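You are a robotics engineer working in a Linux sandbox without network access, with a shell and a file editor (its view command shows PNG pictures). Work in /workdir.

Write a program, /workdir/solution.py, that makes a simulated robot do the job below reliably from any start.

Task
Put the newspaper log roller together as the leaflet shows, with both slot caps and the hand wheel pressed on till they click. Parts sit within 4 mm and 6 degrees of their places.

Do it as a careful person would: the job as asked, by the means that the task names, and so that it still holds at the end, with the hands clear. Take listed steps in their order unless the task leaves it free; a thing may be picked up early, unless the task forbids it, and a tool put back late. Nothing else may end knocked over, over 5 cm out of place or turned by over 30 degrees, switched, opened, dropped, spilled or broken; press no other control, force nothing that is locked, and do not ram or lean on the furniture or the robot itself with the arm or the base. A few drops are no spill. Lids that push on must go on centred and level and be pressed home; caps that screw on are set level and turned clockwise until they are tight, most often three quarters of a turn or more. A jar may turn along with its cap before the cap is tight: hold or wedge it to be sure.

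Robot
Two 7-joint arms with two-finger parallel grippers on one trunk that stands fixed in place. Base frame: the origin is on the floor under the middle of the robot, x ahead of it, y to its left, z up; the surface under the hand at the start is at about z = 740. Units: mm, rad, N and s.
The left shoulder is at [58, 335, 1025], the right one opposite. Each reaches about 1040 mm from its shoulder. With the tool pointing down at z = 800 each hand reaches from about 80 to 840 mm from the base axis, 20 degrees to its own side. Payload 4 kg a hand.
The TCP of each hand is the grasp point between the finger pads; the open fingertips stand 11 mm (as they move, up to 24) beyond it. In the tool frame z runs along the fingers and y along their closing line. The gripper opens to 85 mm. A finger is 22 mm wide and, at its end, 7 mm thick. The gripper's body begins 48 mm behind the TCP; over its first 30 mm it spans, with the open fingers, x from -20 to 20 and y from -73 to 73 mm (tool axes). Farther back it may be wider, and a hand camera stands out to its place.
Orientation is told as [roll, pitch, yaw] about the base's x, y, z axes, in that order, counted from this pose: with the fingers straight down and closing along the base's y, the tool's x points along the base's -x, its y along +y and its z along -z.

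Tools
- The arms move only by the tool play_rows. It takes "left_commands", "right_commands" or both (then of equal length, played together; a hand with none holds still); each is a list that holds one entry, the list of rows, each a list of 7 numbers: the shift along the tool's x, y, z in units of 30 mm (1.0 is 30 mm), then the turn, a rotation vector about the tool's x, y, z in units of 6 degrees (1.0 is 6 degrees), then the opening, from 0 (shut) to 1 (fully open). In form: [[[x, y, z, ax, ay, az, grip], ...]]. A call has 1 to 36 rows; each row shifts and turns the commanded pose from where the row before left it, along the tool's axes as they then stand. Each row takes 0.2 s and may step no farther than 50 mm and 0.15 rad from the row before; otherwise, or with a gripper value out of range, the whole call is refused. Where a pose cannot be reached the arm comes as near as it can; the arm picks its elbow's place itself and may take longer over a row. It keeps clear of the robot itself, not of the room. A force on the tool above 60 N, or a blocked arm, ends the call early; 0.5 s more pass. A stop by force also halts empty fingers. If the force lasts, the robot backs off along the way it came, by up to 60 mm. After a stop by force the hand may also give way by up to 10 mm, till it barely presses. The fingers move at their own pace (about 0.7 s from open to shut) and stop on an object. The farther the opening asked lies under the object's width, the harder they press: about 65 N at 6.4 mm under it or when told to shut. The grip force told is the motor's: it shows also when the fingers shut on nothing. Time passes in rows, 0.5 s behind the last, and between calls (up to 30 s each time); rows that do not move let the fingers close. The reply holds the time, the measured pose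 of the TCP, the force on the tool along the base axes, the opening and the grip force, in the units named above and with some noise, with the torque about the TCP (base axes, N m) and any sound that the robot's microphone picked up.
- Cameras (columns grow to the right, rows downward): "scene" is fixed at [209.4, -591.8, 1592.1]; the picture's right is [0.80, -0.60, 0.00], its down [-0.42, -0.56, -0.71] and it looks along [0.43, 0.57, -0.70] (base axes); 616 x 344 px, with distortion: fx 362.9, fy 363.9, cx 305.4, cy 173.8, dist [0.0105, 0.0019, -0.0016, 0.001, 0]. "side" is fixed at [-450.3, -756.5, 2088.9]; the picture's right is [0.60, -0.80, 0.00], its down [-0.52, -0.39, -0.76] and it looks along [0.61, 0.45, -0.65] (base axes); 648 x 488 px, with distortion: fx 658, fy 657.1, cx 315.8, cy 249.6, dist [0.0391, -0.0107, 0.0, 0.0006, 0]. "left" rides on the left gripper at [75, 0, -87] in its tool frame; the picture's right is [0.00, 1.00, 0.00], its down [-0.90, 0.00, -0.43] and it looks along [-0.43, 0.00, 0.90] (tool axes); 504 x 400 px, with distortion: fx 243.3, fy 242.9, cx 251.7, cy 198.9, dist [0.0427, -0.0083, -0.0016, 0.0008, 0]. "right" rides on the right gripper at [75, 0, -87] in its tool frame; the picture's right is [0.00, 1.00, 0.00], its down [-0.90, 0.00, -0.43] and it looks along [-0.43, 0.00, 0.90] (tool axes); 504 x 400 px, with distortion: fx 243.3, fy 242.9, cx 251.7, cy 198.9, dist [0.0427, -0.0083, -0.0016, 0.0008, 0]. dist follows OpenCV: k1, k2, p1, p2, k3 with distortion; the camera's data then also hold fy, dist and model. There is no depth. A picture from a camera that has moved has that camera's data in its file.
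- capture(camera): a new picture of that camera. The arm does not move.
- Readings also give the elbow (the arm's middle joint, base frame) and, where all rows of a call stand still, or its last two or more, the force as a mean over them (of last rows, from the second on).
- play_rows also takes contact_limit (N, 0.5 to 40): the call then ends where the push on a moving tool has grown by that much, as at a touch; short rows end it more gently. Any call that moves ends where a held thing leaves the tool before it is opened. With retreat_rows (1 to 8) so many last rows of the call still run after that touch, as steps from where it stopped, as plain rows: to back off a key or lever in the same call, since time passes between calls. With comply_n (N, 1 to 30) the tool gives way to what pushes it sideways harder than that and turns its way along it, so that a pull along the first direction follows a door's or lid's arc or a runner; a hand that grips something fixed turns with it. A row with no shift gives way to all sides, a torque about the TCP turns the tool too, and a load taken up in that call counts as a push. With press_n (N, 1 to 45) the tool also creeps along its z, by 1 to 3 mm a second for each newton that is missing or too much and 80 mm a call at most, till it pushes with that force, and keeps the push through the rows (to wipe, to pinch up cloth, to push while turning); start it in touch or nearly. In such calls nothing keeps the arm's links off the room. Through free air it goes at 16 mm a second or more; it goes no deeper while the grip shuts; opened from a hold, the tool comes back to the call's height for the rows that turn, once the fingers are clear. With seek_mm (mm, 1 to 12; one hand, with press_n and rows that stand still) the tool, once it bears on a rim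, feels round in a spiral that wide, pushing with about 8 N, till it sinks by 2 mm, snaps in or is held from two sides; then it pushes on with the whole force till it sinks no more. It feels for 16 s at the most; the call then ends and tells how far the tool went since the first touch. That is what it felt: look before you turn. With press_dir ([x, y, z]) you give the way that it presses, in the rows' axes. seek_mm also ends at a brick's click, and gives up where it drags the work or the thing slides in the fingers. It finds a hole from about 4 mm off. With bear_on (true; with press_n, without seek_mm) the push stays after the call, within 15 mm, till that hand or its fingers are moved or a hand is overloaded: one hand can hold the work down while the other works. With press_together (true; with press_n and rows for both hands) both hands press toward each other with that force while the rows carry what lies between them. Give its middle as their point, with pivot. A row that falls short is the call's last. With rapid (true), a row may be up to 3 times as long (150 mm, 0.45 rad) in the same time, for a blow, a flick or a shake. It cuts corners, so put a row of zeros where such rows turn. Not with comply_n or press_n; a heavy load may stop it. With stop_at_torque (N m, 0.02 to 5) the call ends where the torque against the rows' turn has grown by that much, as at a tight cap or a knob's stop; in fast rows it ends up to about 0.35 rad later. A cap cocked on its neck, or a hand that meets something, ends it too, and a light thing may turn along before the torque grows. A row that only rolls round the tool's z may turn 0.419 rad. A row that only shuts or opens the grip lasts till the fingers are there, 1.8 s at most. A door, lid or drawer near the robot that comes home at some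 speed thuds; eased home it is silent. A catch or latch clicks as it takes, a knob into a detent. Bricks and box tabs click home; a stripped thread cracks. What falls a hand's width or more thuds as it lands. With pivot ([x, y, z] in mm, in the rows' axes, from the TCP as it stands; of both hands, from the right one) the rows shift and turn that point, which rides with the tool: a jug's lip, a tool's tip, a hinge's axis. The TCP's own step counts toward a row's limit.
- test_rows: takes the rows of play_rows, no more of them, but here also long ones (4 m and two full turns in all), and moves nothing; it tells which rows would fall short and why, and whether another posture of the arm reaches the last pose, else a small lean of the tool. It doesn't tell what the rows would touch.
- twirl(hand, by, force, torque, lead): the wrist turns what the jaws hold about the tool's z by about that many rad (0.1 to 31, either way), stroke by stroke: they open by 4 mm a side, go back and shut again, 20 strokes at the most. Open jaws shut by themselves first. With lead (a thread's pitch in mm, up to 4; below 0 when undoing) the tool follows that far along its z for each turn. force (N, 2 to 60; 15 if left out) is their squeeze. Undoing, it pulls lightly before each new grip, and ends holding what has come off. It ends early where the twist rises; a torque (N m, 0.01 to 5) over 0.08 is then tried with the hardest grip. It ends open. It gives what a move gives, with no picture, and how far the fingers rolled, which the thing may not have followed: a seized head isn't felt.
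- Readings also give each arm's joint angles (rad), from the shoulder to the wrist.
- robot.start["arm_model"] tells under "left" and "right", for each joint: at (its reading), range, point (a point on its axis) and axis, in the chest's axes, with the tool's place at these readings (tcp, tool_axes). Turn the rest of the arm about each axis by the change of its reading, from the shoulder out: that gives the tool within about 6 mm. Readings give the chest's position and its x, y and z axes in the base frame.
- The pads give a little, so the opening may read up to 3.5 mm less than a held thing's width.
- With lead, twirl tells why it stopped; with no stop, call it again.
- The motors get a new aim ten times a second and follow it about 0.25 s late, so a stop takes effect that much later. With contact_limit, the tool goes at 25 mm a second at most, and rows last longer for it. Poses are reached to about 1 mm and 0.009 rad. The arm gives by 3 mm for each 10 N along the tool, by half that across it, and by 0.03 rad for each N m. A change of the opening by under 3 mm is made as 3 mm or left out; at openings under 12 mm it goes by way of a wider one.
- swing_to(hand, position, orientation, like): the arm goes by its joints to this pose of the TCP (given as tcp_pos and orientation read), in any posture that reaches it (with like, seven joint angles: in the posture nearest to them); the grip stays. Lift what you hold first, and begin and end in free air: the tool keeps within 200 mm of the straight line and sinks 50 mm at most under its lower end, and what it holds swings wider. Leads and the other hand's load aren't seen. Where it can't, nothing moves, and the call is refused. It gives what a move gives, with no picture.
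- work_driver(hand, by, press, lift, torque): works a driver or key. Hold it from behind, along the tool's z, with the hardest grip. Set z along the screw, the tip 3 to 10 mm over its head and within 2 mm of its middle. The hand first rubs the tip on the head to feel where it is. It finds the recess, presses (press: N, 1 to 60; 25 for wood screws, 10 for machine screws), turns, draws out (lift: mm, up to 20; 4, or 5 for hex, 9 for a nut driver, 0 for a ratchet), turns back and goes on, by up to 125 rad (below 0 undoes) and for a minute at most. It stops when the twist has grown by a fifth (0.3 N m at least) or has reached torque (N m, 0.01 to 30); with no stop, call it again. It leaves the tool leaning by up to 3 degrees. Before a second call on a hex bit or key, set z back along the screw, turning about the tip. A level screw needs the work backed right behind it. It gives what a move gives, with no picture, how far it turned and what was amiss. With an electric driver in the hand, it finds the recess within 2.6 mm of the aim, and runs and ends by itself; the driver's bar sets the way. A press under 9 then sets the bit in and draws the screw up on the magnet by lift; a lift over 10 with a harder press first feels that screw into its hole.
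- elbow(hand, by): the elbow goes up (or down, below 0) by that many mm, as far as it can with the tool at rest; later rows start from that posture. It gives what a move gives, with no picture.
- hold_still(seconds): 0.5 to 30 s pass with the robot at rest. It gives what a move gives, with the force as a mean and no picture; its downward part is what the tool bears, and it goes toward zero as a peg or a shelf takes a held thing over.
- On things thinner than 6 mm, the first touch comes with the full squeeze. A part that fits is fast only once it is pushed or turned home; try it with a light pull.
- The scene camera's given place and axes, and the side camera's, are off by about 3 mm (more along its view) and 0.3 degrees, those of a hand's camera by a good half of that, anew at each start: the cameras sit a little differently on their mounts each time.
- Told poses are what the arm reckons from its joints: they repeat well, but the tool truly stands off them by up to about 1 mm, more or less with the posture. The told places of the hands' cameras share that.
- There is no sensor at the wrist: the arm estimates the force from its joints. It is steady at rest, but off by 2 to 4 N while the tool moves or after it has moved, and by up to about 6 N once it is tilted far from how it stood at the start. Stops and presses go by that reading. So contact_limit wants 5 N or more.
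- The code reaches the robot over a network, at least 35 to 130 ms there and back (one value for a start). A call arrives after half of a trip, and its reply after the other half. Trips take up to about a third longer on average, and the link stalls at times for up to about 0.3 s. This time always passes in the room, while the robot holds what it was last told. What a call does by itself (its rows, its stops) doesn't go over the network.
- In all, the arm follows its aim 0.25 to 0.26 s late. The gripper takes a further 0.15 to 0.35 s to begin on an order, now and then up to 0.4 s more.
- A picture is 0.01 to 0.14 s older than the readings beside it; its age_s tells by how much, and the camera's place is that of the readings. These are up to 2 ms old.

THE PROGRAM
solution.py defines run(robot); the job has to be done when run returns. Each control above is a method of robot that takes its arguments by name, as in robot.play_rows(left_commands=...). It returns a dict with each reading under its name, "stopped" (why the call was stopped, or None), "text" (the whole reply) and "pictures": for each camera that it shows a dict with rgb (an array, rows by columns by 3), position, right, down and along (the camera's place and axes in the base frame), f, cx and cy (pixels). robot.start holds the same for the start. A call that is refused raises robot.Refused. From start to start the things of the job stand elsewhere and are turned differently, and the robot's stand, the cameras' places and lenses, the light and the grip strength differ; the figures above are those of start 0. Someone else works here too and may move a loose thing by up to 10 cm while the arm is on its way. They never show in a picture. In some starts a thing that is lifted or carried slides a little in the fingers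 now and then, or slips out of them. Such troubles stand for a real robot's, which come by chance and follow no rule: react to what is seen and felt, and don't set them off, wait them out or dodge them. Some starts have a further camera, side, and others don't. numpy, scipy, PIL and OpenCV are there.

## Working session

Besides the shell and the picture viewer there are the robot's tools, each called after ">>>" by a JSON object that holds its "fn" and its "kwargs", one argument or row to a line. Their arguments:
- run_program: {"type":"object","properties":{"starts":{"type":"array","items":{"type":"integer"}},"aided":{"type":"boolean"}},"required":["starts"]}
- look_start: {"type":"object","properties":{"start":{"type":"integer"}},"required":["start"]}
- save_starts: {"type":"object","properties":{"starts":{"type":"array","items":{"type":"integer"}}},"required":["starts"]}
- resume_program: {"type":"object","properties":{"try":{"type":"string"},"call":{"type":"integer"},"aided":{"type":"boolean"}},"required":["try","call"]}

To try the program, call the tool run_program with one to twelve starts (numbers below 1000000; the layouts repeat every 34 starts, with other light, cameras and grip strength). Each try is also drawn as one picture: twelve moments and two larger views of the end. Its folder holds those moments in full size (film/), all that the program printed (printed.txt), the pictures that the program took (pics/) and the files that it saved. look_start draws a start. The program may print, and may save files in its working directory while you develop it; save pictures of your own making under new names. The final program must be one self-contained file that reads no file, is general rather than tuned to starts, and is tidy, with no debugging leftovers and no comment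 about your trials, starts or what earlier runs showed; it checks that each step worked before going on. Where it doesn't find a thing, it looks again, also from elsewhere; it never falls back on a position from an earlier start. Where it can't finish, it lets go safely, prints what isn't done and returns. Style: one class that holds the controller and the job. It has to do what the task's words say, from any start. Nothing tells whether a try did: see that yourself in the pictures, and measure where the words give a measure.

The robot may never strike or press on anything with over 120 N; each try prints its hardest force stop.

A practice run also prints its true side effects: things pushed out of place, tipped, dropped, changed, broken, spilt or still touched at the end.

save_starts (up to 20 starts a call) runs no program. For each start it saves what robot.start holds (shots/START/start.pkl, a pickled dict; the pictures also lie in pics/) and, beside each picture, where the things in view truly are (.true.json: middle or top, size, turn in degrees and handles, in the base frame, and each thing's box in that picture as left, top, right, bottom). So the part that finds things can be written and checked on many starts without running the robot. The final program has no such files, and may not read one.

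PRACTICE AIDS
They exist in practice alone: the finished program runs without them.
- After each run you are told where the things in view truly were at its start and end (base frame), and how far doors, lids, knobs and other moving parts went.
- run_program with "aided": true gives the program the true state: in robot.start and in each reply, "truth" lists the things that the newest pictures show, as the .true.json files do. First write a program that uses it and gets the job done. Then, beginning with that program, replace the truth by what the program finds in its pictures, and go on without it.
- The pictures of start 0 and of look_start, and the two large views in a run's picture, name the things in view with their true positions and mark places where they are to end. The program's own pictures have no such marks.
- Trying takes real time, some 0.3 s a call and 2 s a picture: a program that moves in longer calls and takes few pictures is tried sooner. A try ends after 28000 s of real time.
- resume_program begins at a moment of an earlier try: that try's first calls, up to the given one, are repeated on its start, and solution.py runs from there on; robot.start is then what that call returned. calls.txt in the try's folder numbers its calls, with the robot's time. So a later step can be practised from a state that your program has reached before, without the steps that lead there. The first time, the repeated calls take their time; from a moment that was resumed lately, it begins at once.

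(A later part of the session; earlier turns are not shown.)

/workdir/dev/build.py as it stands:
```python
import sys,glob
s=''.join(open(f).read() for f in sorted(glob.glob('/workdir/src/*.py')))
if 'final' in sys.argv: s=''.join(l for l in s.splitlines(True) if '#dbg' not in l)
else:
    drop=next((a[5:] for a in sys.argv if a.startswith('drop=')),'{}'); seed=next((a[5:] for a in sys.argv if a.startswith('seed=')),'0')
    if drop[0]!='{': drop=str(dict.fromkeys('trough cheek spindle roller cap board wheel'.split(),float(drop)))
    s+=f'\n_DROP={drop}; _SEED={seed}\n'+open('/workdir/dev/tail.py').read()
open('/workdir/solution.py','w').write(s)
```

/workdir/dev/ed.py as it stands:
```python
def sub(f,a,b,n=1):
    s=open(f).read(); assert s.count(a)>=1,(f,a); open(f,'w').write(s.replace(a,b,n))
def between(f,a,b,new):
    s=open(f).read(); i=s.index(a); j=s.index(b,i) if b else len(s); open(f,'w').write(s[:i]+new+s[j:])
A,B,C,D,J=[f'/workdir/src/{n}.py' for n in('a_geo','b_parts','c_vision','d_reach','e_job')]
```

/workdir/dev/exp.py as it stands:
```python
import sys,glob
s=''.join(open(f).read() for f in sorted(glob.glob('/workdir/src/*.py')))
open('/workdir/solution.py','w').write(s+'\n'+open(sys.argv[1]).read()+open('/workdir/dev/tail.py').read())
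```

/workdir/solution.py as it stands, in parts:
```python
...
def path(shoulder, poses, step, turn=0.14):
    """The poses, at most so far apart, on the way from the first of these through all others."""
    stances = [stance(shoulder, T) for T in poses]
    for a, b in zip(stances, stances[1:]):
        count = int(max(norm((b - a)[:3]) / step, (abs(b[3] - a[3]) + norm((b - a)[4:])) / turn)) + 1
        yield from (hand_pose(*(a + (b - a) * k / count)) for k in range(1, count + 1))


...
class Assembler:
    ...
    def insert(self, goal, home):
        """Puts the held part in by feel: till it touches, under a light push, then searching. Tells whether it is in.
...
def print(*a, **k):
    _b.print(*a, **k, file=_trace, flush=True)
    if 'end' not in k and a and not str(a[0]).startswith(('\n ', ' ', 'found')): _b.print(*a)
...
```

```bash
cd /workdir && head -24 runs/038_start155/trace.txt | cut -c1-260
```

```text
   nudge left [890. -55. 790.] [ 0.68 -0.29 -0.67] [-48. -28.   0.]
there was no way to take the pressure roller up; looking again
 TROUBLE 373.5 None None 85.3 10
found [('wheel', [807.0, -373.0, 772.0], 0, 0.94), ('board', [659.0, 526.0, 746.0], 0, 0.96), ('t cap', [761.0, 279.0, 748.0], 0, 0.98), ('t cap', [455.0, 350.0, 748.0], 0, 0.99), ('oller', [841.0, -91.0, 756.0], 1, 0.54)]

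  468 pressure roller right 7.0 32 58 [  0. -18.  19.] [ 0.   -0.1  -0.99] skew 4 
   seen 0.88 0.88 [1.9 0. ]   seen 0.91 0.96 [0.1 0. ]the pressure roller has left the fingers; looking again
 TROUBLE 495.5 stopped in row 3 (right hand): the held thing left the tool; the commanded pose is now the measured one None 0.0 57
found [('wheel', [807.0, -373.0, 772.0], 0, 0.91), ('board', [659.0, 526.0, 746.0], 0, 0.92), ('t cap', [761.0, 279.0, 748.0], 0, 0.99), ('t cap', [455.0, 350.0, 748.0], 0, 0.97), ('oller', [857.0, -88.0, 756.0], 1, 0.49)]

  577 pressure roller right 7.6 32 58 [  0. -16. -19.] [ 0.   -0.21  0.98] skew 4 
   seen 0.89 0.89 [0.3 0. ]   seen 0.88 0.89 [0.6 0.1]
  605 pressure roller right 7.6 32 58 [  0. -16. -19.] [ 0.   -0.21  0.98] skew 4 
   seen 0.9 0.9 [0.5 0.1]   seen 0.89 0.89 [0.2 0.1]
   load [-0.4  2.  -2.9] [3.7 0.  1. ] 0.87 drift [-2.8  0.8  0.4]
   load [-0.9  2.3 -1.4] [3.6 0.1 0.8] 0.85 drift [-2.5  0.2  0.6]
   load [-0.6  0.8 -1.9] [-0.3  0.1 -0. ] 0.85 drift [-2.7  0.4  0.5]
   load [-0.5  2.4 -1.6] [3.6 0.1 0.8] 0.85 drift [-2.6  0.4  0.6]
   inserted True [ 0.6  0.7 -0.1] [1.5, 0.6, 0.7] None
   eased [ 0.6  0.7 -0.1] [1.5, 0.6, 0.7]
   sits [1.2 0.5] [ 0.5  0.4 -1.1] 0.91 0.99

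  639 slot cap left 6.9 19 45 [ 7.  0. 21.] [-0.31  0.   -0.95] skew 0 
   seen 1.0 1.0 [2.4 0. ]   seen 0.98 0.96 [0.5 0.1]
```

```bash
cd /workdir && cat src/c_vision.py
```

```text
# Seeing

FAINT, LIKELY, SURE, PLAIN = 0.18, 0.3, 0.45, 0.6
FLIPS = [SAME] + [turned(axis, 180) for axis in range(3)]


def colours_of(image):
    """The picture scaled to the table's white, and a mask for each colour of the things."""
    logs = np.log(image + 5)
    tint, light = logs[..., 0] - logs[..., 1], image.mean(2)
    cast = np.median(tint[light > np.percentile(light, 85)])
    plain = (light > 0.7 * np.percentile(light, 90)) & (np.abs(tint - cast) < 0.05)
    image = image / np.median(image[plain], axis=0)
    logs = np.log(image + 0.02)
    red, yellow, light = logs[..., 0] - logs[..., 1], logs[..., 1] - logs[..., 2], image.mean(2)
    grey = (np.abs(red) < 0.09) & (np.abs(yellow) < 0.16)
    table = np.float32(grey & (light > 0.55))
    around = cv2.blur(light * table, (31, 31)) / (cv2.blur(table, (31, 31)) + 1e-3)
    return image * 200, dict(
        blue=(yellow < -0.14) & (red < -0.06),
        green=(red < -0.09) & (yellow > 0.08),
        yellow=(red > 0.05) & (yellow > 0.45) & (yellow > 2.4 * red),
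        wood=(red > 0.09) & (yellow > 0.2) & (yellow < 0.7),
        dark=(light < 0.5) & (np.abs(red) < 0.13) & (np.abs(yellow) < 0.2),
        brass=(red > 0.06) & (yellow > 0.2) & (yellow > 2.1 * red),
        steel=grey & (light > 0.3),
        shine=grey & (light > 0.3) & (np.abs(light - around) > 0.1),
        print=light < 0.6,
        white=grey & (light > 0.8))


def view_of(picture, hand, tool, opening, mount):
    """A hand camera's picture with all that is needed to measure in it."""
    T = np.eye(4)
    T[:3] = np.column_stack([picture[key] for key in ('right', 'down', 'along', 'position')])
    T[:3, :3] = Rotation.from_matrix(T[:3, :3]).as_matrix()
    image, colours = colours_of(cv2.GaussianBlur(picture['rgb'].astype(np.float32), (0, 0), 0.7))
    nearness = {name: cv2.dilate(np.uint8(30 + 70 * mask), np.ones((5, 5))) for name, mask in colours.items()}
    return Data(T=T @ mount, image=image, colours=colours, nearness=nearness, size=np.array(image.shape[1::-1]),
                focus=np.array([picture['f'], picture.get('fy', picture['f'])]),
                centre=np.array([picture['cx'], picture['cy']]), lens=picture.get('dist', np.zeros(5)),
                hand=hand, opening=opening, gripper=Data(shape=gripper_shape(round(opening)), T=tool))


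def project(view, points):
    local = (points - view.T[:3, 3]) @ view.T[:3, :3]
    x, y = np.clip(local[:, :2] / np.maximum(local[:, 2:], 1e-3), -1.6, 1.6).T
    k1, k2, p1, p2, k3 = view.lens
    r2 = x * x + y * y
    scale = 1 + r2 * (k1 + r2 * (k2 + r2 * k3))
    return np.c_[x * scale + 2 * p1 * x * y + p2 * (r2 + 2 * x * x),
                 y * scale + 2 * p2 * x * y + p1 * (r2 + 2 * y * y)] * view.focus + view.centre


def sample(image, pixels):
    return cv2.remap(image, pixels.astype(np.float32), None, cv2.INTER_LINEAR, borderMode=cv2.BORDER_REPLICATE)


def rays(view, pixels):
    bent = (np.asarray(pixels) - view.centre) / view.focus
    local = np.c_[bent / (1 + view.lens[0] * (bent * bent).sum(1, keepdims=True)), np.ones(len(bent))]
    return local @ view.T[:3, :3].T / norm(local, axis=1, keepdims=True)


def on_level(view, pixel, z):
    """Where the ray of this pixel meets the level z."""
    ray = rays(view, [pixel])[0]
    return view.T[:3, 3] + ray * (z - view.T[2, 3]) / min(ray[2], -0.05)


def in_sight(view, points, others):
    """The indices of the points that lie in the picture, with none of these things before them."""
    pixels = project(view, points)
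    index = np.flatnonzero(((pixels > 3) & (pixels < view.size - 4)).all(1))
    if not len(index):
        return index
    eye, middle = view.T[:3, 3], points[index].mean(0)
    spread, way = norm(points[index] - middle, axis=1).max(), middle - eye
    near = [view.gripper] if view.gripper else []
    for thing in others:
        offset = carry(thing.T, thing.shape.centre) - eye
        if norm(offset - way * np.clip(offset @ way / (way @ way), 0, 1)) < spread + thing.shape.radius:
            near.append(thing)
    return index[~hidden(walls_of(near), points[index], eye, 0.8)] if near else index


def edges_in_sight(view, thing, others, outline_only=False):
    """The edge samples that the camera should see: points, directions and weights."""
    model = thing.shape
    eye = carry(inv(thing.T), view.T[:3, 3])
    first, second = (((eye - model.points) * normal).sum(1) > 0 for normal in model.normals)
    index = np.flatnonzero(np.where(model.smooth | outline_only, first ^ second, first | second))
    index = index[in_sight(view, carry(thing.T, model.points[index]), [t for t in others if t is not thing])]
    index = index[~hidden(model.walls, model.points[index], eye, -0.02)]
    return carry(thing.T, model.points[index]), model.along[index] @ thing.T[:3, :3].T, model.weight[index]


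def across_edges(view, colour, points, along, reach):
    """The picture on a line across each edge sample, and how likely each step of it is an edge of this colour."""
    pixels = project(view, points)
    tangent = project(view, points + 0.2 * along) - pixels
    tangent /= norm(tangent, axis=1, keepdims=True) + 1e-9
    normal = tangent[:, ::-1] * [1, -1]
    steps = np.arange(-reach - 1, reach + 1.01, 0.5)
    line = pixels[:, None] + steps[:, None] * normal[:, None]
    profile = sum(sample(view.image, line + side * tangent[:, None]) for side in (-1.2, 0, 1.2)) / 3
    slope = norm(profile[:, 2:] - profile[:, :-2], axis=2)
    peaks = (slope[:, 1:-1] >= slope[:, :-2]) & (slope[:, 1:-1] > slope[:, 2:])
    return Data(pixels=pixels, normal=normal, steps=steps[2:-2], profile=profile, slope=slope,
                likely=peaks * sample(view.nearness[colour], line[:, 2:-2]) / 100)


def find_edges(view, colour, points, along, reach):
    """For each edge sample: its pixel and normal, the offset to the nearest clear edge, and its strength."""
    line, rows = across_edges(view, colour, points, along, reach), np.arange(len(points))
    merit = line.likely * np.minimum(line.slope[:, 1:-1], 25) * np.exp(-0.5 * (line.steps / (0.6 * reach)) ** 2)
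    best = merit.argmax(1)
    before, top, after = (line.slope[rows, best + k] for k in range(3))
    offset = line.steps[best] + 0.25 * (before - after) / np.minimum(before - 2 * top + after, -1e-6)
    # Blur shifts an edge toward its darker side.
    ends = [line.profile[rows, np.clip(best + k, 0, len(line.steps) + 3)].mean(1) + 1 for k in (-2, 6)]
    offset += 0.3 * np.log(ends[1] / ends[0])
    return line.pixels, line.normal, offset * (merit.max(1) > 0), np.minimum(top, 12.5) * line.likely[rows, best]


def freedom(members, frame, mm, degrees):
    """Lets these things or views move together, by about so much along and round a frame's axes.

    Without a frame each moves in its own axes.
    """
    return Data(members=[(m, SAME if frame is None else inv(m.T) @ frame) for m in members], moved=np.zeros(6),
                sigma=np.r_[np.broadcast_to(mm, 3), np.radians(np.broadcast_to(degrees, 3))] + 1e-6)


def lying(thing, mm=20, degrees=15):
    """The freedom of a thing that lies on the table, or else anyhow."""
    if not thing.way:
        return freedom([thing], None, np.minimum(mm, 10), min(degrees, 8))
    upright = np.abs(thing.way.T[2, :3]).round()
    return freedom([thing], None, mm * (1 - upright), degrees * upright)


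def leverage(view, thing, points, normal, free):
    """By how many pixels each edge sample moves along its normal with each of this freedom's six motions."""
    pixels, rows = project(view, points), np.zeros((len(points), 6))
    slope = np.column_stack([((project(view, points + step) - pixels) * normal).sum(1) / 0.01
                             for step in 0.01 * np.eye(3)])
    for member, local in free.members:
        if member is thing or member is view:
            frame = member.T @ local
            effect = np.c_[slope @ frame[:3, :3], np.cross(points - frame[:3, 3], slope) @ frame[:3, :3]]
            rows += effect if member is thing else -effect
    return rows


def displace(free, change):
    free.moved += change
    for member, local in free.members:
        member.T = member.T @ local @ pose(change[:3], change[3:]) @ inv(local)


def fit(pairs, freedoms, others, doubt):
    """Moves things and views, off by up to doubt mm, till each pair of a view and a thing agrees in its edges."""
    sigma = np.concatenate([f.sigma for f in freedoms])
    for span in np.geomspace(doubt, 0.7, 3 + int(2 * np.log(doubt))):
        matrix, vector = np.diag(1 / sigma ** 2), -np.concatenate([f.moved for f in freedoms]) / sigma ** 2
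        for view, thing in pairs:
            points, along, weight = edges_in_sight(view, thing, others)
            if len(points) < 3:
                continue
            reach = max(1.5, span * view.focus[0] / norm(points.mean(0) - view.T[:3, 3]))
            _, normal, offset, strength = find_edges(view, thing.kind.colour, points, along, reach)
            weight = weight * np.clip((strength - 2.5) / 10, 0, 1) / (1 + (offset / (0.3 * reach)) ** 2) ** 2
            rows = np.hstack([leverage(view, thing, points, normal, free) for free in freedoms])
            matrix += rows.T @ (rows * weight[:, None])
            vector += rows.T @ (weight * offset)
        for free, change in zip(freedoms, np.linalg.solve(matrix, vector).reshape(-1, 6)):
            displace(free, change)


def locate(pairs, free, others):
    """Fits things whose edges may be mistaken for their neighbours, starting from the best of thousands of moves."""
    lines = []
    for view, thing in pairs:
        points, along, weight = edges_in_sight(view, thing, others)
        if len(points) >= 3:
            line = across_edges(view, thing.kind.colour, points, along, 30)
            clear = weight[:, None] * line.likely * np.clip((line.slope[:, 1:-1] - 2.5) / 10, 0, 1)
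            clear = np.max([np.roll(clear, k, axis=1) * (1 - abs(k) / 4) for k in range(-3, 4)], axis=0)
            lines.append((clear, 2 * leverage(view, thing, points, line.normal, free) * free.sigma))

    def ranked(moves):
        merit = -(moves ** 2).sum(1)
        for clear, lever in lines:
            columns = np.clip(np.rint(moves @ lever.T + clear.shape[1] // 2), 0, clear.shape[1] - 1).astype(int)
            merit += clear[np.arange(len(clear)), columns].sum(1)
        return moves[np.argsort(-merit)]

    rng = np.random.default_rng(0)
    moves = rng.normal(0, 1.2, (1500, 6))
    for _ in range(6):
        moves = np.repeat(ranked(moves)[:15], 30, axis=0)
        moves += rng.normal(0, 1.5, moves.shape) * rng.random((len(moves), 1)) * (rng.random(moves.shape) < 0.3)
    displace(free, ranked(moves)[0] * free.sigma)
    fit(pairs, [free], others, 1.2)


def coloured(view, colour, points, others):
    """For those of the points that are in sight: whether the picture has this colour there."""
    columns, rows = project(view, points[in_sight(view, points, others)]).round().astype(int).T
    return view.colours[colour][rows, columns]


def collar_share(T, views, others, default):
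    """The share of the views of the spindle's long end that show its brass collar on the grey journal."""
    shown = [(coloured(view, 'steel', carry(T, JOURNAL), others), coloured(view, 'brass', carry(T, COLLAR), others))
             for view in views]
    found = [grey.mean() > 0.3 and brass.any() for grey, brass in shown if len(grey) > 1 and len(brass) > 13]
    return min(1.3 * np.mean(found), 1) if found else default


def evidence(thing, views, others):
    """How much of the thing these views show, and the shares of its colour and outline found there."""
    others = [t for t in others if t is not thing]
    colour, outline, found = [], np.zeros(3), np.zeros(3)
    for view in views:
        shown = coloured(view, thing.kind.colour, carry(thing.T, thing.shape.core), others)
        if len(shown) < 5:
            continue
        colour += list(shown)
        points, along, weight = edges_in_sight(view, thing, others, outline_only=True)
        if len(points):
            slack = max(1, 0.7 * view.focus[0] / norm(points.mean(0) - view.T[:3, 3]))
            _, _, offset, strength = find_edges(view, thing.kind.colour, points, along, 2.5 * slack)
            direction = np.abs(along @ thing.T[:3, :3]).argmax(1)
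            outline += np.bincount(direction, weight, 3)
            found += np.bincount(direction, weight * np.clip((strength - 2.5) / 4, 0, 1)
                                 * np.clip(2 - np.abs(offset) / slack, 0, 1), 3)
    share = sum(colour) / max(len(colour), 1)
    if thing.kind is SPINDLE:
        share *= 0.4 + 0.6 * collar_share(thing.T, views, others, 0.8)
        share *= 1 - 0.5 * collar_share(thing.T @ HALF_TURN[1], views, others, 0)
    edges = (found / np.sqrt(outline + 1)).sum() / max((outline / np.sqrt(outline + 1)).sum(), 1)
    return Data(seen=len(colour) / len(thing.shape.core), colour=share, edges=edges, score=share * edges)


def silhouette(view, solids, T, origin=(0, 0), size=None):
    canvas = np.zeros(tuple(view.size if size is None else size)[::-1], np.uint8)
    for solid in solids:
        corners = ((project(view, carry(T, solid)) - origin) * 16).astype(np.int32)
        cv2.fillConvexPoly(canvas, cv2.convexHull(corners), 1, cv2.LINE_8, 4)
    return canvas


def patches_of(view, kind):
    """Where the table shows the colour by which this kind of thing stands out."""
    mask = view.colours['shine' if kind is SPINDLE else kind.colour]
    white = cv2.findNonZero(cv2.erode(view.colours['white'].astype(np.uint8), np.ones((7, 7))))
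    if white is None:
        return mask
    return mask & (cv2.fillConvexPoly(np.zeros(mask.shape, np.uint8), cv2.convexHull(white), 1) > 0)


def colour_map(view, kind, others):
    """+1 where the picture has this kind's colour, -1 where not, and 0 where a known thing is."""
    known = silhouette(view, view.gripper.shape.solids, view.gripper.T)
    for thing in others:
        known |= silhouette(view, thing.shape.solids, thing.T)
    return (2 * patches_of(view, kind).astype(np.float32) - 1) * (cv2.dilate(known, np.ones((5, 5))) == 0)


def template(view, model, T):
    """Weights that add up to 1 on a colour map that shows the model alone, and their top left pixel."""
    pixels = project(view, carry(T, np.vstack(model.body)))
    origin = np.floor(pixels.min(0)).astype(int) - 5
    inside = silhouette(view, model.body, T, origin, np.ceil(pixels.max(0)).astype(int) + 6 - origin)
    border = cv2.dilate(inside, np.ones((9, 9), np.uint8)) - inside
    return (0.65 * inside / max(inside.sum(), 1) - 0.35 * border / max(border.sum(), 1)).astype(np.float32), origin


def guesses(kind, lies, view, others):
    """Rough poses in which a thing of this kind, in one of these lies, would explain a patch of its colour."""
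    signs = colour_map(view, kind, others)
    patches = cv2.morphologyEx((signs > 0).astype(np.uint8), cv2.MORPH_OPEN, np.ones((3, 3)))
    _, _, stats, middles = cv2.connectedComponentsWithStats(cv2.dilate(patches, np.ones((3, 3))))
< truncated lines 287-306 >
...w, weights, cv2.TM_CCORR))
                if score > 0.3:
                    pixel = project(view, spot[None])[0] + np.add(at, (x, y)) - margin - origin
                    T[:3, 3] += on_level(view, pixel, spot[2]) - spot
                    result.append(thing_at(kind, T, way, score))
    return result


def mismatch(kind, A, B):
    """The distance and the least angle between two poses of a thing, counting its look-alike attitudes."""
    relative = A[:3, :3].T @ B[:3, :3]
    best = max(np.trace(relative @ twin[:3, :3]) for twin in kind.twins)
    return norm(A[:3, 3] - B[:3, 3]), np.degrees(np.arccos(np.clip((best - 1) / 2, -1, 1)))


def in_place(part, T, slack=3.3):
    return np.less(mismatch(part.kind, part.T, T), (slack, 5)).all()


def fitted(guess, views, others):
    """Fits a rough pose to these views and notes its score; a thing that leans on something keeps the views."""
    others = others + rests_of([guess])
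    fit([(view, guess) for view in views], [lying(guess)], others, 10)
    proof = evidence(guess, views, others)
    guess.score = proof.score * proof.seen / (proof.seen + 0.2) * (1 if guess.way is guess.kind.lies[0] else 0.85)
    guess.views = [] if guess.way else views
    return guess


def slid(shaft, views, others, flips=(SAME,)):
    """The shaft moved along its axis, and in the best of these attitudes, to where its ends show best."""
    options = [thing_at(shaft.kind, shaft.T @ pose((0, y, 0)) @ flip, shaft.way)
               for y, flip in product(range(-32, 33, 2), flips)]
    others = others + rests_of([shaft])
    return max(options, key=lambda option: evidence(option, views, others).score - apart(option.T, shaft.T)[0] / 1000)


def best_of(rough, views, others):
    """Fits the most likely of these rough poses and returns the one with the best evidence, or None."""
    tried, best = [], None
    for guess in sorted(rough, key=lambda g: -g.score):
        if any(way is guess.way and np.less(mismatch(guess.kind, T, guess.T), (7, 10)).all() for way, T in tried):
            continue
        tried.append((guess.way, guess.T))
        best = better(best, fitted(guess, views, others))
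        if len(tried) == 12 or best.score > 0.78:
            break
    if best and best.kind in SHAFTS:
        best = better(best, fitted(slid(best, views, others, HALF_TURN), views, others))
    return best


def seen_again(part, views, others):
    """The part as these views show it, if it lies about where it did; else None."""
    seen = best_of([thing_at(part.kind, part.T, part.way)], views, others)
    locate([(view, seen) for view in views], lying(seen, 1 + seen.shape.extent / 40, 0.7), others + rests_of([seen]))
    seen.score = evidence(seen, views, others + rests_of([seen])).score
    return seen if seen.score > SURE else None


def better(*things):
    return max(filter(None, things), key=lambda thing: thing.score, default=None)


def find(kind, views, others, hints=(), lies=None, least=LIKELY):
    """A thing of this kind that these views show on the table besides the known ones, or None."""
    lies = lies or [way for way in kind.lies if apart(way.T, SAME)[1] < 1]
    best = best_of(hints, views, others)
    if best is None or best.score < 0.7:
        rough = sorted((g for view in views for g in guesses(kind, lies, view, others)), key=lambda g: -g.score)[:150]
        for guess in rough:
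            core = carry(guess.T, kind.shape.core[:40])
            shown = np.concatenate([coloured(view, kind.colour, core, others) for view in views])
            guess.score *= (shown.sum() / (len(shown) + 1)) ** 2 * (1 if guess.way is kind.lies[0] else 0.8)
        best = better(best, best_of(rough, views, others))
    return best if best and best.score > least else None


def clues(view, kind, others):
    """Where the picture has this kind's colour unexplained, and up to what height each pixel may hide a thing."""
    alike, dull = silhouette(view, view.gripper.shape.solids, view.gripper.T), {'dark', 'steel', 'print'}
    cover = np.zeros(alike.shape, np.float32)
    for thing in others:
        for rank, solid in enumerate(thing.shape.solids):
            mask = silhouette(view, [solid], thing.T)
            cover = np.maximum(cover, mask * np.float32(carry(thing.T, solid)[:, 2].max()))
            colour = thing.kind.colour if rank < len(thing.shape.body) else 'steel'
            if colour == kind.colour or {colour, kind.colour} <= dull:
                alike |= mask
    known, own = (cover > 0).astype(np.uint8), view.colours[kind.colour]
    unsure = (cv2.dilate(alike, np.ones((5, 5))) > 0) | (cv2.dilate(known, np.ones((5, 5))) > known)
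    fresh = (patches_of(view, kind) | own & (known > 0)) & ~unsure
    cover[unsure | own & (kind is not SPINDLE)] = np.inf
    return Data(view=view, cover=cover, fresh=cv2.morphologyEx(np.uint8(fresh), cv2.MORPH_OPEN, np.ones((2, 2))) > 0)


def votes(clue, points):
    """+1 for the points that lie before a fresh patch, -1 for those that cannot be part of the thing, else 0."""
    pixels = project(clue.view, points)
    inside = ((pixels > 0) & (pixels < clue.view.size - 1)).all(1)
    columns, rows = (pixels * inside[:, None]).round().astype(int).T
    return inside * np.where(clue.fresh[rows, columns], 1.0, -1.0 * (points[:, 2] > clue.cover[rows, columns]))


def evolve(kind, marks, spot, others, rng):
    """Breeds poses near this spot, in any attitude, till they fill the fresh patches and nothing else."""
    model, eyes, ways = kind.shape, [], []
    for clue in marks:
        way = rays(clue.view, np.argwhere(clue.fresh)[:, ::-1])
        way = rng.permutation(way[norm(np.cross(way, spot - clue.view.T[:3, 3]), axis=1) < model.radius + 10])[:40]
        eyes, ways = eyes + [clue.view.T[:3, 3]] * len(way), ways + list(way)
    if not ways:
        return []
    eyes, ways, core = np.array(eyes), np.array(ways), model.core[:40] - model.centre
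    near = [t for t in others if gap(walls_of([t]), spot[None])[0] < model.radius + 10]

    def merit(places, turns):
        R = turns.as_matrix()
        points = (places[:, None] + core @ R.transpose(0, 2, 1)).reshape(-1, 3)
        filled = sum(votes(clue, points) for clue in marks) / len(marks)
        if near:
            filled -= 2 * (gap(walls_of(near), points) < -1)
        start, way = (eyes - places[:, None]) @ R, ways @ R + 1e-9
        crossings = np.array([(side * model.extent - start) / way for side in (-0.5, 0.5)])
        covered = (crossings.min(0).max(2) < crossings.max(0).min(2)).mean(1)
        sunk = np.maximum(TABLE - points[:, 2], 0)
        return (filled - sunk / 2).reshape(len(places), -1).mean(1) + covered

    count = 1500
    places = spot + rng.normal(0, 0.2 * model.radius, (count, 3))
    turns = (Rotation.from_rotvec(rng.normal(0, 0.25, (count, 3)))
             * Rotation.from_rotvec(UP * rng.uniform(0, 7, (count, 1)))
             * Rotation.from_matrix([kind.lies[k].T[:3, :3] for k in rng.integers(len(kind.lies), size=count)]))
    for spread in np.geomspace(0.25, 0.015, 14):
        parents = np.repeat(np.argsort(-merit(places, turns))[:25], 12)
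        noise = rng.normal(0, spread, (2, len(parents), 3)) * (np.arange(len(parents)) % 12 > 0)[:, None]
        places, turns = places[parents] + 0.5 * model.radius * noise[0], Rotation.from_rotvec(noise[1]) * turns[parents]
    T = pose(places[0], turns[0].as_rotvec())
    return [thing_at(kind, T @ flip @ pose(-model.centre)) for flip in FLIPS]


def hunt(kind, views, others):
    """The thing of this kind that best explains the fresh patches of its colour, however it lies; or None."""
    marks = [clues(view, kind, others) for view in views]
    grid = box(*(np.arange(low, high, 8) for low, high in TABLE_AREA), TABLE + np.arange(6, 150, 12))
    tally = sum(votes(clue, grid) for clue in marks)
    best, rng = None, np.random.default_rng(0)
    for attempt in range(12):
        if best and attempt % 3:
            spot = carry(best.T, kind.shape.centre)
        elif tally.max() >= 2:
            around = norm(grid - grid[tally.argmax()], axis=1) < 2 * kind.shape.radius
            spot = grid[around & (tally >= 0.7 * tally.max())].mean(0)
            tally[around] = 0
        else:
            break
        shown = [clue for clue in marks if len(in_sight(clue.view, spot[None], []))]
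        best = better(best, best_of(evolve(kind, shown, spot, others, rng), [clue.view for clue in shown], others))
        if best and best.score > 0.75 - 0.04 * attempt:
            break
    return best


def polished(rough, views, others):
    """The thing in whichever pose within a finger's width of this one its edges suit best."""
    levers = np.sqrt((rough.shape.extent ** 2).sum() - rough.shape.extent ** 2) / 2
    best = fitted(thing_at(rough.kind, rough.T), views, others)
    for mm in (7, 5, 3):
        moved = thing_at(best.kind, best.T)
        locate([(view, moved) for view in views], freedom([moved], None, mm, np.degrees(mm / levers)), others)
        best = better(best, fitted(moved, views, others))
    return best


def search(kind, views, others, hints):
    """A thing of this kind that lies in any way, on the table or on other things; or None."""
    best = find(kind, views, others, hints, kind.lies)
    if best and best.way and best.score > 0.75:
        return best
    options = [*hints, best, hunt(kind, views, others)]
    best = better(best, *(polished(rough, views, others) for rough in options if rough and not rough.way))
    return best if best and best.score > FAINT else None


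def underside_shade(T, views):
    """How bright the middle of the underside of a cap in this pose is, against its skin; middling if out of sight."""
    def shades(view, points):
        return sample(view.image, project(view, carry(T, points))[None]).mean(2)

    middle = box(np.linspace(-15, 15, 16), np.linspace(-5, 5, 7), (-8,))
    facing = [view for view in views for way in [view.T[:3, 3] - carry(T, (0, 0, -8))]
              if way @ T[:3, 2] < -0.12 * norm(way) and len(in_sight(view, carry(T, middle), [])) > 80]
    skin = min(np.median(shades(view, CAP.shape.core)) for view in views)
    return min((np.percentile(shades(view, middle), 10) / skin for view in facing), default=0.63)


def settled(kind, T):
    """A thing of this kind that lies on the bare table, as near to this pose as it can."""
    way, twin = max(product([way for way in kind.lies if not way.rest], kind.twins),
                    key=lambda pair: (pair[0].T @ pair[1])[2, :3] @ T[2, :3])
    heading = turn_of(T @ inv(way.T @ twin))[2]
    return thing_at(kind, pose((*T[:2, 3], TABLE), UP * heading) @ way.T, way)


def at_rest(part, views, others):
    """The part as one that lies on the bare table if it nearly does, for its height is hard to see."""
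    flat = settled(part.kind, part.T)
    propped = gap(walls_of(others), carry(flat.T, flat.shape.points)).min() < -2
    if part.way or propped or not np.less(mismatch(part.kind, flat.T, part.T), (7, 9)).all():
        return part
    return flat if best_of([flat], views, others).score > 0.7 * part.score else part


def right_way_up(part, views, others):
    """Settles where the open side of a cap or of the trough is, which their outlines do not tell."""
    if part.kind is TROUGH and part.T[2, 2] < 0:
        part.T = part.T @ UPSIDE_DOWN
    if part.kind is not CAP:
        return part
    rolled = [part.T @ turned(0, angle) for angle in range(0, 360, 90)]
    caps = [best_of([settled(CAP, T) if part.way else thing_at(CAP, T)], views, others) for T in rolled]
    return min(caps, key=lambda cap: underside_shade(cap.T, views))


def overlap(view, thing, others):
    """The share of the thing's outline that has its colour just inside and another just outside."""
    points, along, weight = edges_in_sight(view, thing, others, outline_only=True)
    if not len(points):
        return 0
    pixels, normal, _, _ = find_edges(view, thing.kind.colour, points, along, 1.5)
    body = silhouette(view, thing.shape.body, thing.T)
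    sides = [tuple(np.clip(pixels + side * normal, 0, view.size - 1).round().astype(int).T[::-1]) for side in (2, -2)]
    change = [np.subtract(*(mask[side].astype(int) for side in sides))
              for mask in (body, view.colours[thing.kind.colour])]
    direction = np.abs(along @ thing.T[:3, :3]).argmax(1)
    found, outline = (np.bincount(direction, weight * share, 3) for share in (change[0] * change[1], np.abs(change[0])))
    return (found / np.sqrt(outline + 1)).sum() / max((outline / np.sqrt(outline + 1)).sum(), 1)


def in_fingers(view, held, others, swing):
    """Where a held part is: it may have slid down between the pads, and turned there by up to swing degrees."""
    tool, options = view.gripper.T, []
    play = ((3, 0.3, 3), (0.3, 2.5, 0.3)) if swing else ((1.5, 0.3, 1.5), 0.3)
    for gripped, slide, turn in product(held.gripped, range(0, 25, 6), range(-swing, swing + 1, 8)):
        swung = tool @ turned(1, turn) @ gripped
        part = thing_at(held.kind, shifted(swung, -UP * slide))
        locate([(view, part)], freedom([part], tool, *play), others)
        merit = evidence(part, [view], others).score + overlap(view, part, others)
        options.append((merit - 0.015 * apart(part.T, swung)[0] - 0.02 * apart(part.T, tool @ gripped)[1], part))
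    part = max(options, key=lambda option: option[0])[1]
    if swing and held.kind in SHAFTS:
        part = slid(part, [view], others)
        locate([(view, part)], freedom([part], tool, *play), others)
    part.score = evidence(part, [view], others).score
    return part


def as_seen(view, machine, others):
    """The things of the machine, moved together to where this view shows them."""
    machine = [Data(**vars(thing)) for thing in machine]
    together = freedom(machine, machine[0].T, (1.3, 1.3, 0.7), (0.05, 0.05, 0.2))
    locate([(view, thing) for thing in machine], together, machine + others)
    return machine


def calibrate(views, base):
    """Corrects these views for how each hand's camera sits on its mount, and returns the corrections."""
    pairs, freedoms, first = [], [lying(base)], {}
    for hand in HANDS:
        own = [view for view in views if view.hand == hand]
        bare = [Data(**{**vars(view), 'gripper': None}) for view in own]
        pads = [(copy, thing_at(Data(colour='white', shape=pad_shape(view.opening)), view.gripper.T))
                for view, copy in zip(own, bare)]
        both = pads + [(view, base) for view in own]
        first[hand] = inv(bare[0].T), bare[0]
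        shift, tilt = freedom(own + bare, None, (2.5, 2.5, 3.5), 0), freedom(own + bare, None, 0.7, 0.25)
        locate(pads, shift, [])
        locate(both, tilt, [])
        pairs += both
        freedoms += [shift, tilt] + [freedom([view], None, 0.4, 0.03) for view in own]
    fit(pairs, freedoms, [], 4)
    return {hand: back @ view.T for hand, (back, view) in first.items()}
```

```bash
cd /workdir && cp -r src /tmp/src_v12 && python3 dev/build.py final && awk 'length>120' solution.py; grep -n -i -E "dbg|debug|start [0-9]|run [0-9]|truth|trial" solution.py; wc solution.py; python3 - <<'E'
import ast,re,collections
s=open('/workdir/solution.py').read(); t=ast.parse(s)
names=collections.Counter(re.findall(r'[A-Za-z_]\w*',s))
print('used once:',[n.name for n in ast.walk(t) if isinstance(n,(ast.FunctionDef,ast.ClassDef)) and names[n.name]<2])
print('consts once:',[x.id for n in t.body if isinstance(n,ast.Assign) for g in n.targets for x in ast.walk(g) if isinstance(x,ast.Name) and names[x.id]<2])
for f in ast.walk(t):
    if isinstance(f,ast.FunctionDef):
        st={x.id for x in ast.walk(f) if isinstance(x,ast.Name) and isinstance(x.ctx,ast.Store)}|{a.arg for a in f.args.args}
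        ld={x.id for x in ast.walk(f) if isinstance(x,ast.Name) and isinstance(x.ctx,ast.Load)}
        if st-ld-{'_','self'}: print(f.name,st-ld)
E
python3 -c "import solution"; python3 -m pyflakes solution.py 2>&1 | head; sed -n 1,20p solution.py
```

```text
 1703 10804 86231 solution.py
used once: ['__init__']
consts once: []
guesses {'left', '_', 'top'}
python3.13: No module named pyflakes
"""Puts the newspaper log roller together as its leaflet shows.

Every thing is a few convex solids. The hand cameras find it by its colour and
outline and measure it by its edges. A grasp is chosen that suits both the
place where a part lies and the place where it belongs; over that place the
part is measured again in the fingers, and then it is lowered by feel.
Units are mm, rad and N; a pose is a 4 x 4 matrix in the robot's base frame.
"""
from contextlib import suppress
from functools import lru_cache
from itertools import cycle, product
from types import SimpleNamespace as Data

import cv2
import numpy as np
from numpy.linalg import inv, norm
from scipy.spatial import ConvexHull
from scipy.spatial.transform import Rotation

TABLE = 740.0
```

```bash
cd /workdir && grep -n "def guesses" -A32 src/c_vision.py; python3 -W error -c "
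import ast;src=open('solution.py').read();compile(src,'s','exec')"; grep -n "print(" solution.py
```

```text
282:def guesses(kind, lies, view, others):
283-    """Rough poses in which a thing of this kind, in one of these lies, would explain a patch of its colour."""
284-    signs = colour_map(view, kind, others)
285-    patches = cv2.morphologyEx((signs > 0).astype(np.uint8), cv2.MORPH_OPEN, np.ones((3, 3)))
286-    _, _, stats, middles = cv2.connectedComponentsWithStats(cv2.dilate(patches, np.ones((3, 3))))
287-    margin = 400
288-    signs = np.pad(signs, margin)
289-    step = np.clip(30 * np.median(kind.shape.extent) / kind.shape.extent.max(), 4, 12)
290-    both_ways = any(apart(twin, HALF_TURN[1])[1] < 1 for twin in kind.twins)
291-    result = []
292-    for (left, top, width, height, area), middle in zip(stats[1:], middles[1:]):
293-        for way in lies:
294-            spot = on_level(view, middle, TABLE + carry(way.T, kind.shape.centre)[2])
295-            if not all(low < c < high for c, (low, high) in zip(spot, TABLE_AREA)):
296-                continue
297-            for yaw in np.arange(0, 180 if both_ways and abs(way.T[2, 2]) > 0.5 else 360, step):
298-                T = turned(2, yaw) @ way.T
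299-                T[:3, 3] = spot - T[:3, :3] @ kind.shape.centre
300-                weights, origin = template(view, kind.shape, T)
301-                if area < 0.15 * (weights > 0).sum() or max(weights.shape) > margin:
302-                    break
303-                slack = np.minimum(np.abs([width, height] - np.array(weights.shape[::-1])) // 2 + 12, 100)
304-                x, y = np.maximum(origin - slack + margin, 0)
305-                window = signs[y:y + weights.shape[0] + 2 * slack[1], x:x + weights.shape[1] + 2 * slack[0]]
306-                _, score, _, at = cv2.minMaxLoc(cv2.matchTemplate(window, weights, cv2.TM_CCORR))
307-                if score > 0.3:
308-                    pixel = project(view, spot[None])[0] + np.add(at, (x, y)) - margin - origin
309-                    T[:3, 3] += on_level(view, pixel, spot[2]) - spot
310-                    result.append(thing_at(kind, T, way, score))
311-    return result
312-
313-
314-def mismatch(kind, A, B):
1670:                print(f'{trouble}; looking again')
1695:            print('The log roller is put together.')
1698:            print(f'Stopped: {trouble}. Not done: {", ".join(left or ["setting the cheeks upright"])}.')Exception ignored in: <_io.FileIO name='solution.py' mode='rb' closefd=True>
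Traceback (most recent call last):
  File "<string>", line 2, in <module>
ResourceWarning: unclosed file <_io.TextIOWrapper name='solution.py' mode='r' encoding='UTF-8'>
```

```bash
cd /workdir && python3 - <<'E'
import sys; sys.path.insert(0,'dev')
from ed import *
sub(C,"for (left, top, width, height, area), middle in zip(stats[1:], middles[1:]):","for (*_, width, height, area), middle in zip(stats[1:], middles[1:]):")
E
python3 dev/build.py final && python3 -c "import solution" && md5sum solution.py && cp solution.py /tmp/final_1.py; cat dev/ev.py; ls runs/037_start155 runs/037_start155/pics | head -20; df -h /workdir | tail -1; du -sh runs
```

```text
a973a05866ea7af7681d926413e90916  solution.py
# end state of aided runs: error of each part from its place
import sys,glob,pickle,numpy as np,re; sys.path.insert(0,'dev'); from logs import tape
PL=[('water trough',(0,0,32)),('side cheek',(0,-112,78)),('side cheek',(0,112,78)),('winding spindle',(0,-14,80)),('pressure roller',(0,0,107)),('slot cap',(0,-112,136)),('slot cap',(0,112,136)),('feed board',(-60,0,69)),('hand wheel',(0,-151,80))]
for r in sorted((r for a in sys.argv[1:] for r in glob.glob(f'runs/{a}*')),key=lambda r:(r[:8],int(r.split('start')[1]))):
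    try: L=tape(r+'/log.pkl'); S=tape(r+'/snap.pkl')
    except Exception as e: print(r,e); continue
    p=S[-1]['machine'][0]['T'][:3,3]; b=np.array([round((p[0]-640)/50)*50+640,round(p[1]/50)*50,740.])
    tr=[t for s in S[-4:] for t in L[s['call']][2].get('truth') or []]
    out=[]; worst=0
    for n,pl in PL:
        c=[t for t in tr if t['name']==n]
        if not c: out.append(n[-5:]+' ?'); continue
        t=min(c,key=lambda t:np.linalg.norm(t['centre']-b-pl)); e=t['centre']-b-pl; worst=max(worst,np.linalg.norm(e))
        if np.linalg.norm(e)>1.1 or t['tilt']>2 and n not in('winding spindle','pressure roller','hand wheel'): out.append(f"{n.split()[1]} {e.astype(int).tolist()}"+(f" t{t['tilt']}" if t['tilt']>1 else ''))
    T=open(r+'/trace.txt').read(); t=[x[2]['t'] for x in L if 't' in x[2]][-1]
    print(r[5:],f't={t:.0f} worst={worst:.1f}',*out,'| seeks',T.count('sought'),'pushes',T.count('pushed'),'troubles',T.count('TROUBLE'),'STOPPED' if 'Stopped' in T else '')
runs/037_start155:
calls.txt
film
film.png
log.pkl
pics
printed.txt
snap.pkl
solution.py
trace.txt

runs/037_start155/pics:
000_left.json
000_left.png
000_right.json
000_right.png
000_scene.json
000_scene.png
000_side.json
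000_side.png
/dev/vda        252G   11G   71G  13% /
7.3G	runs
```

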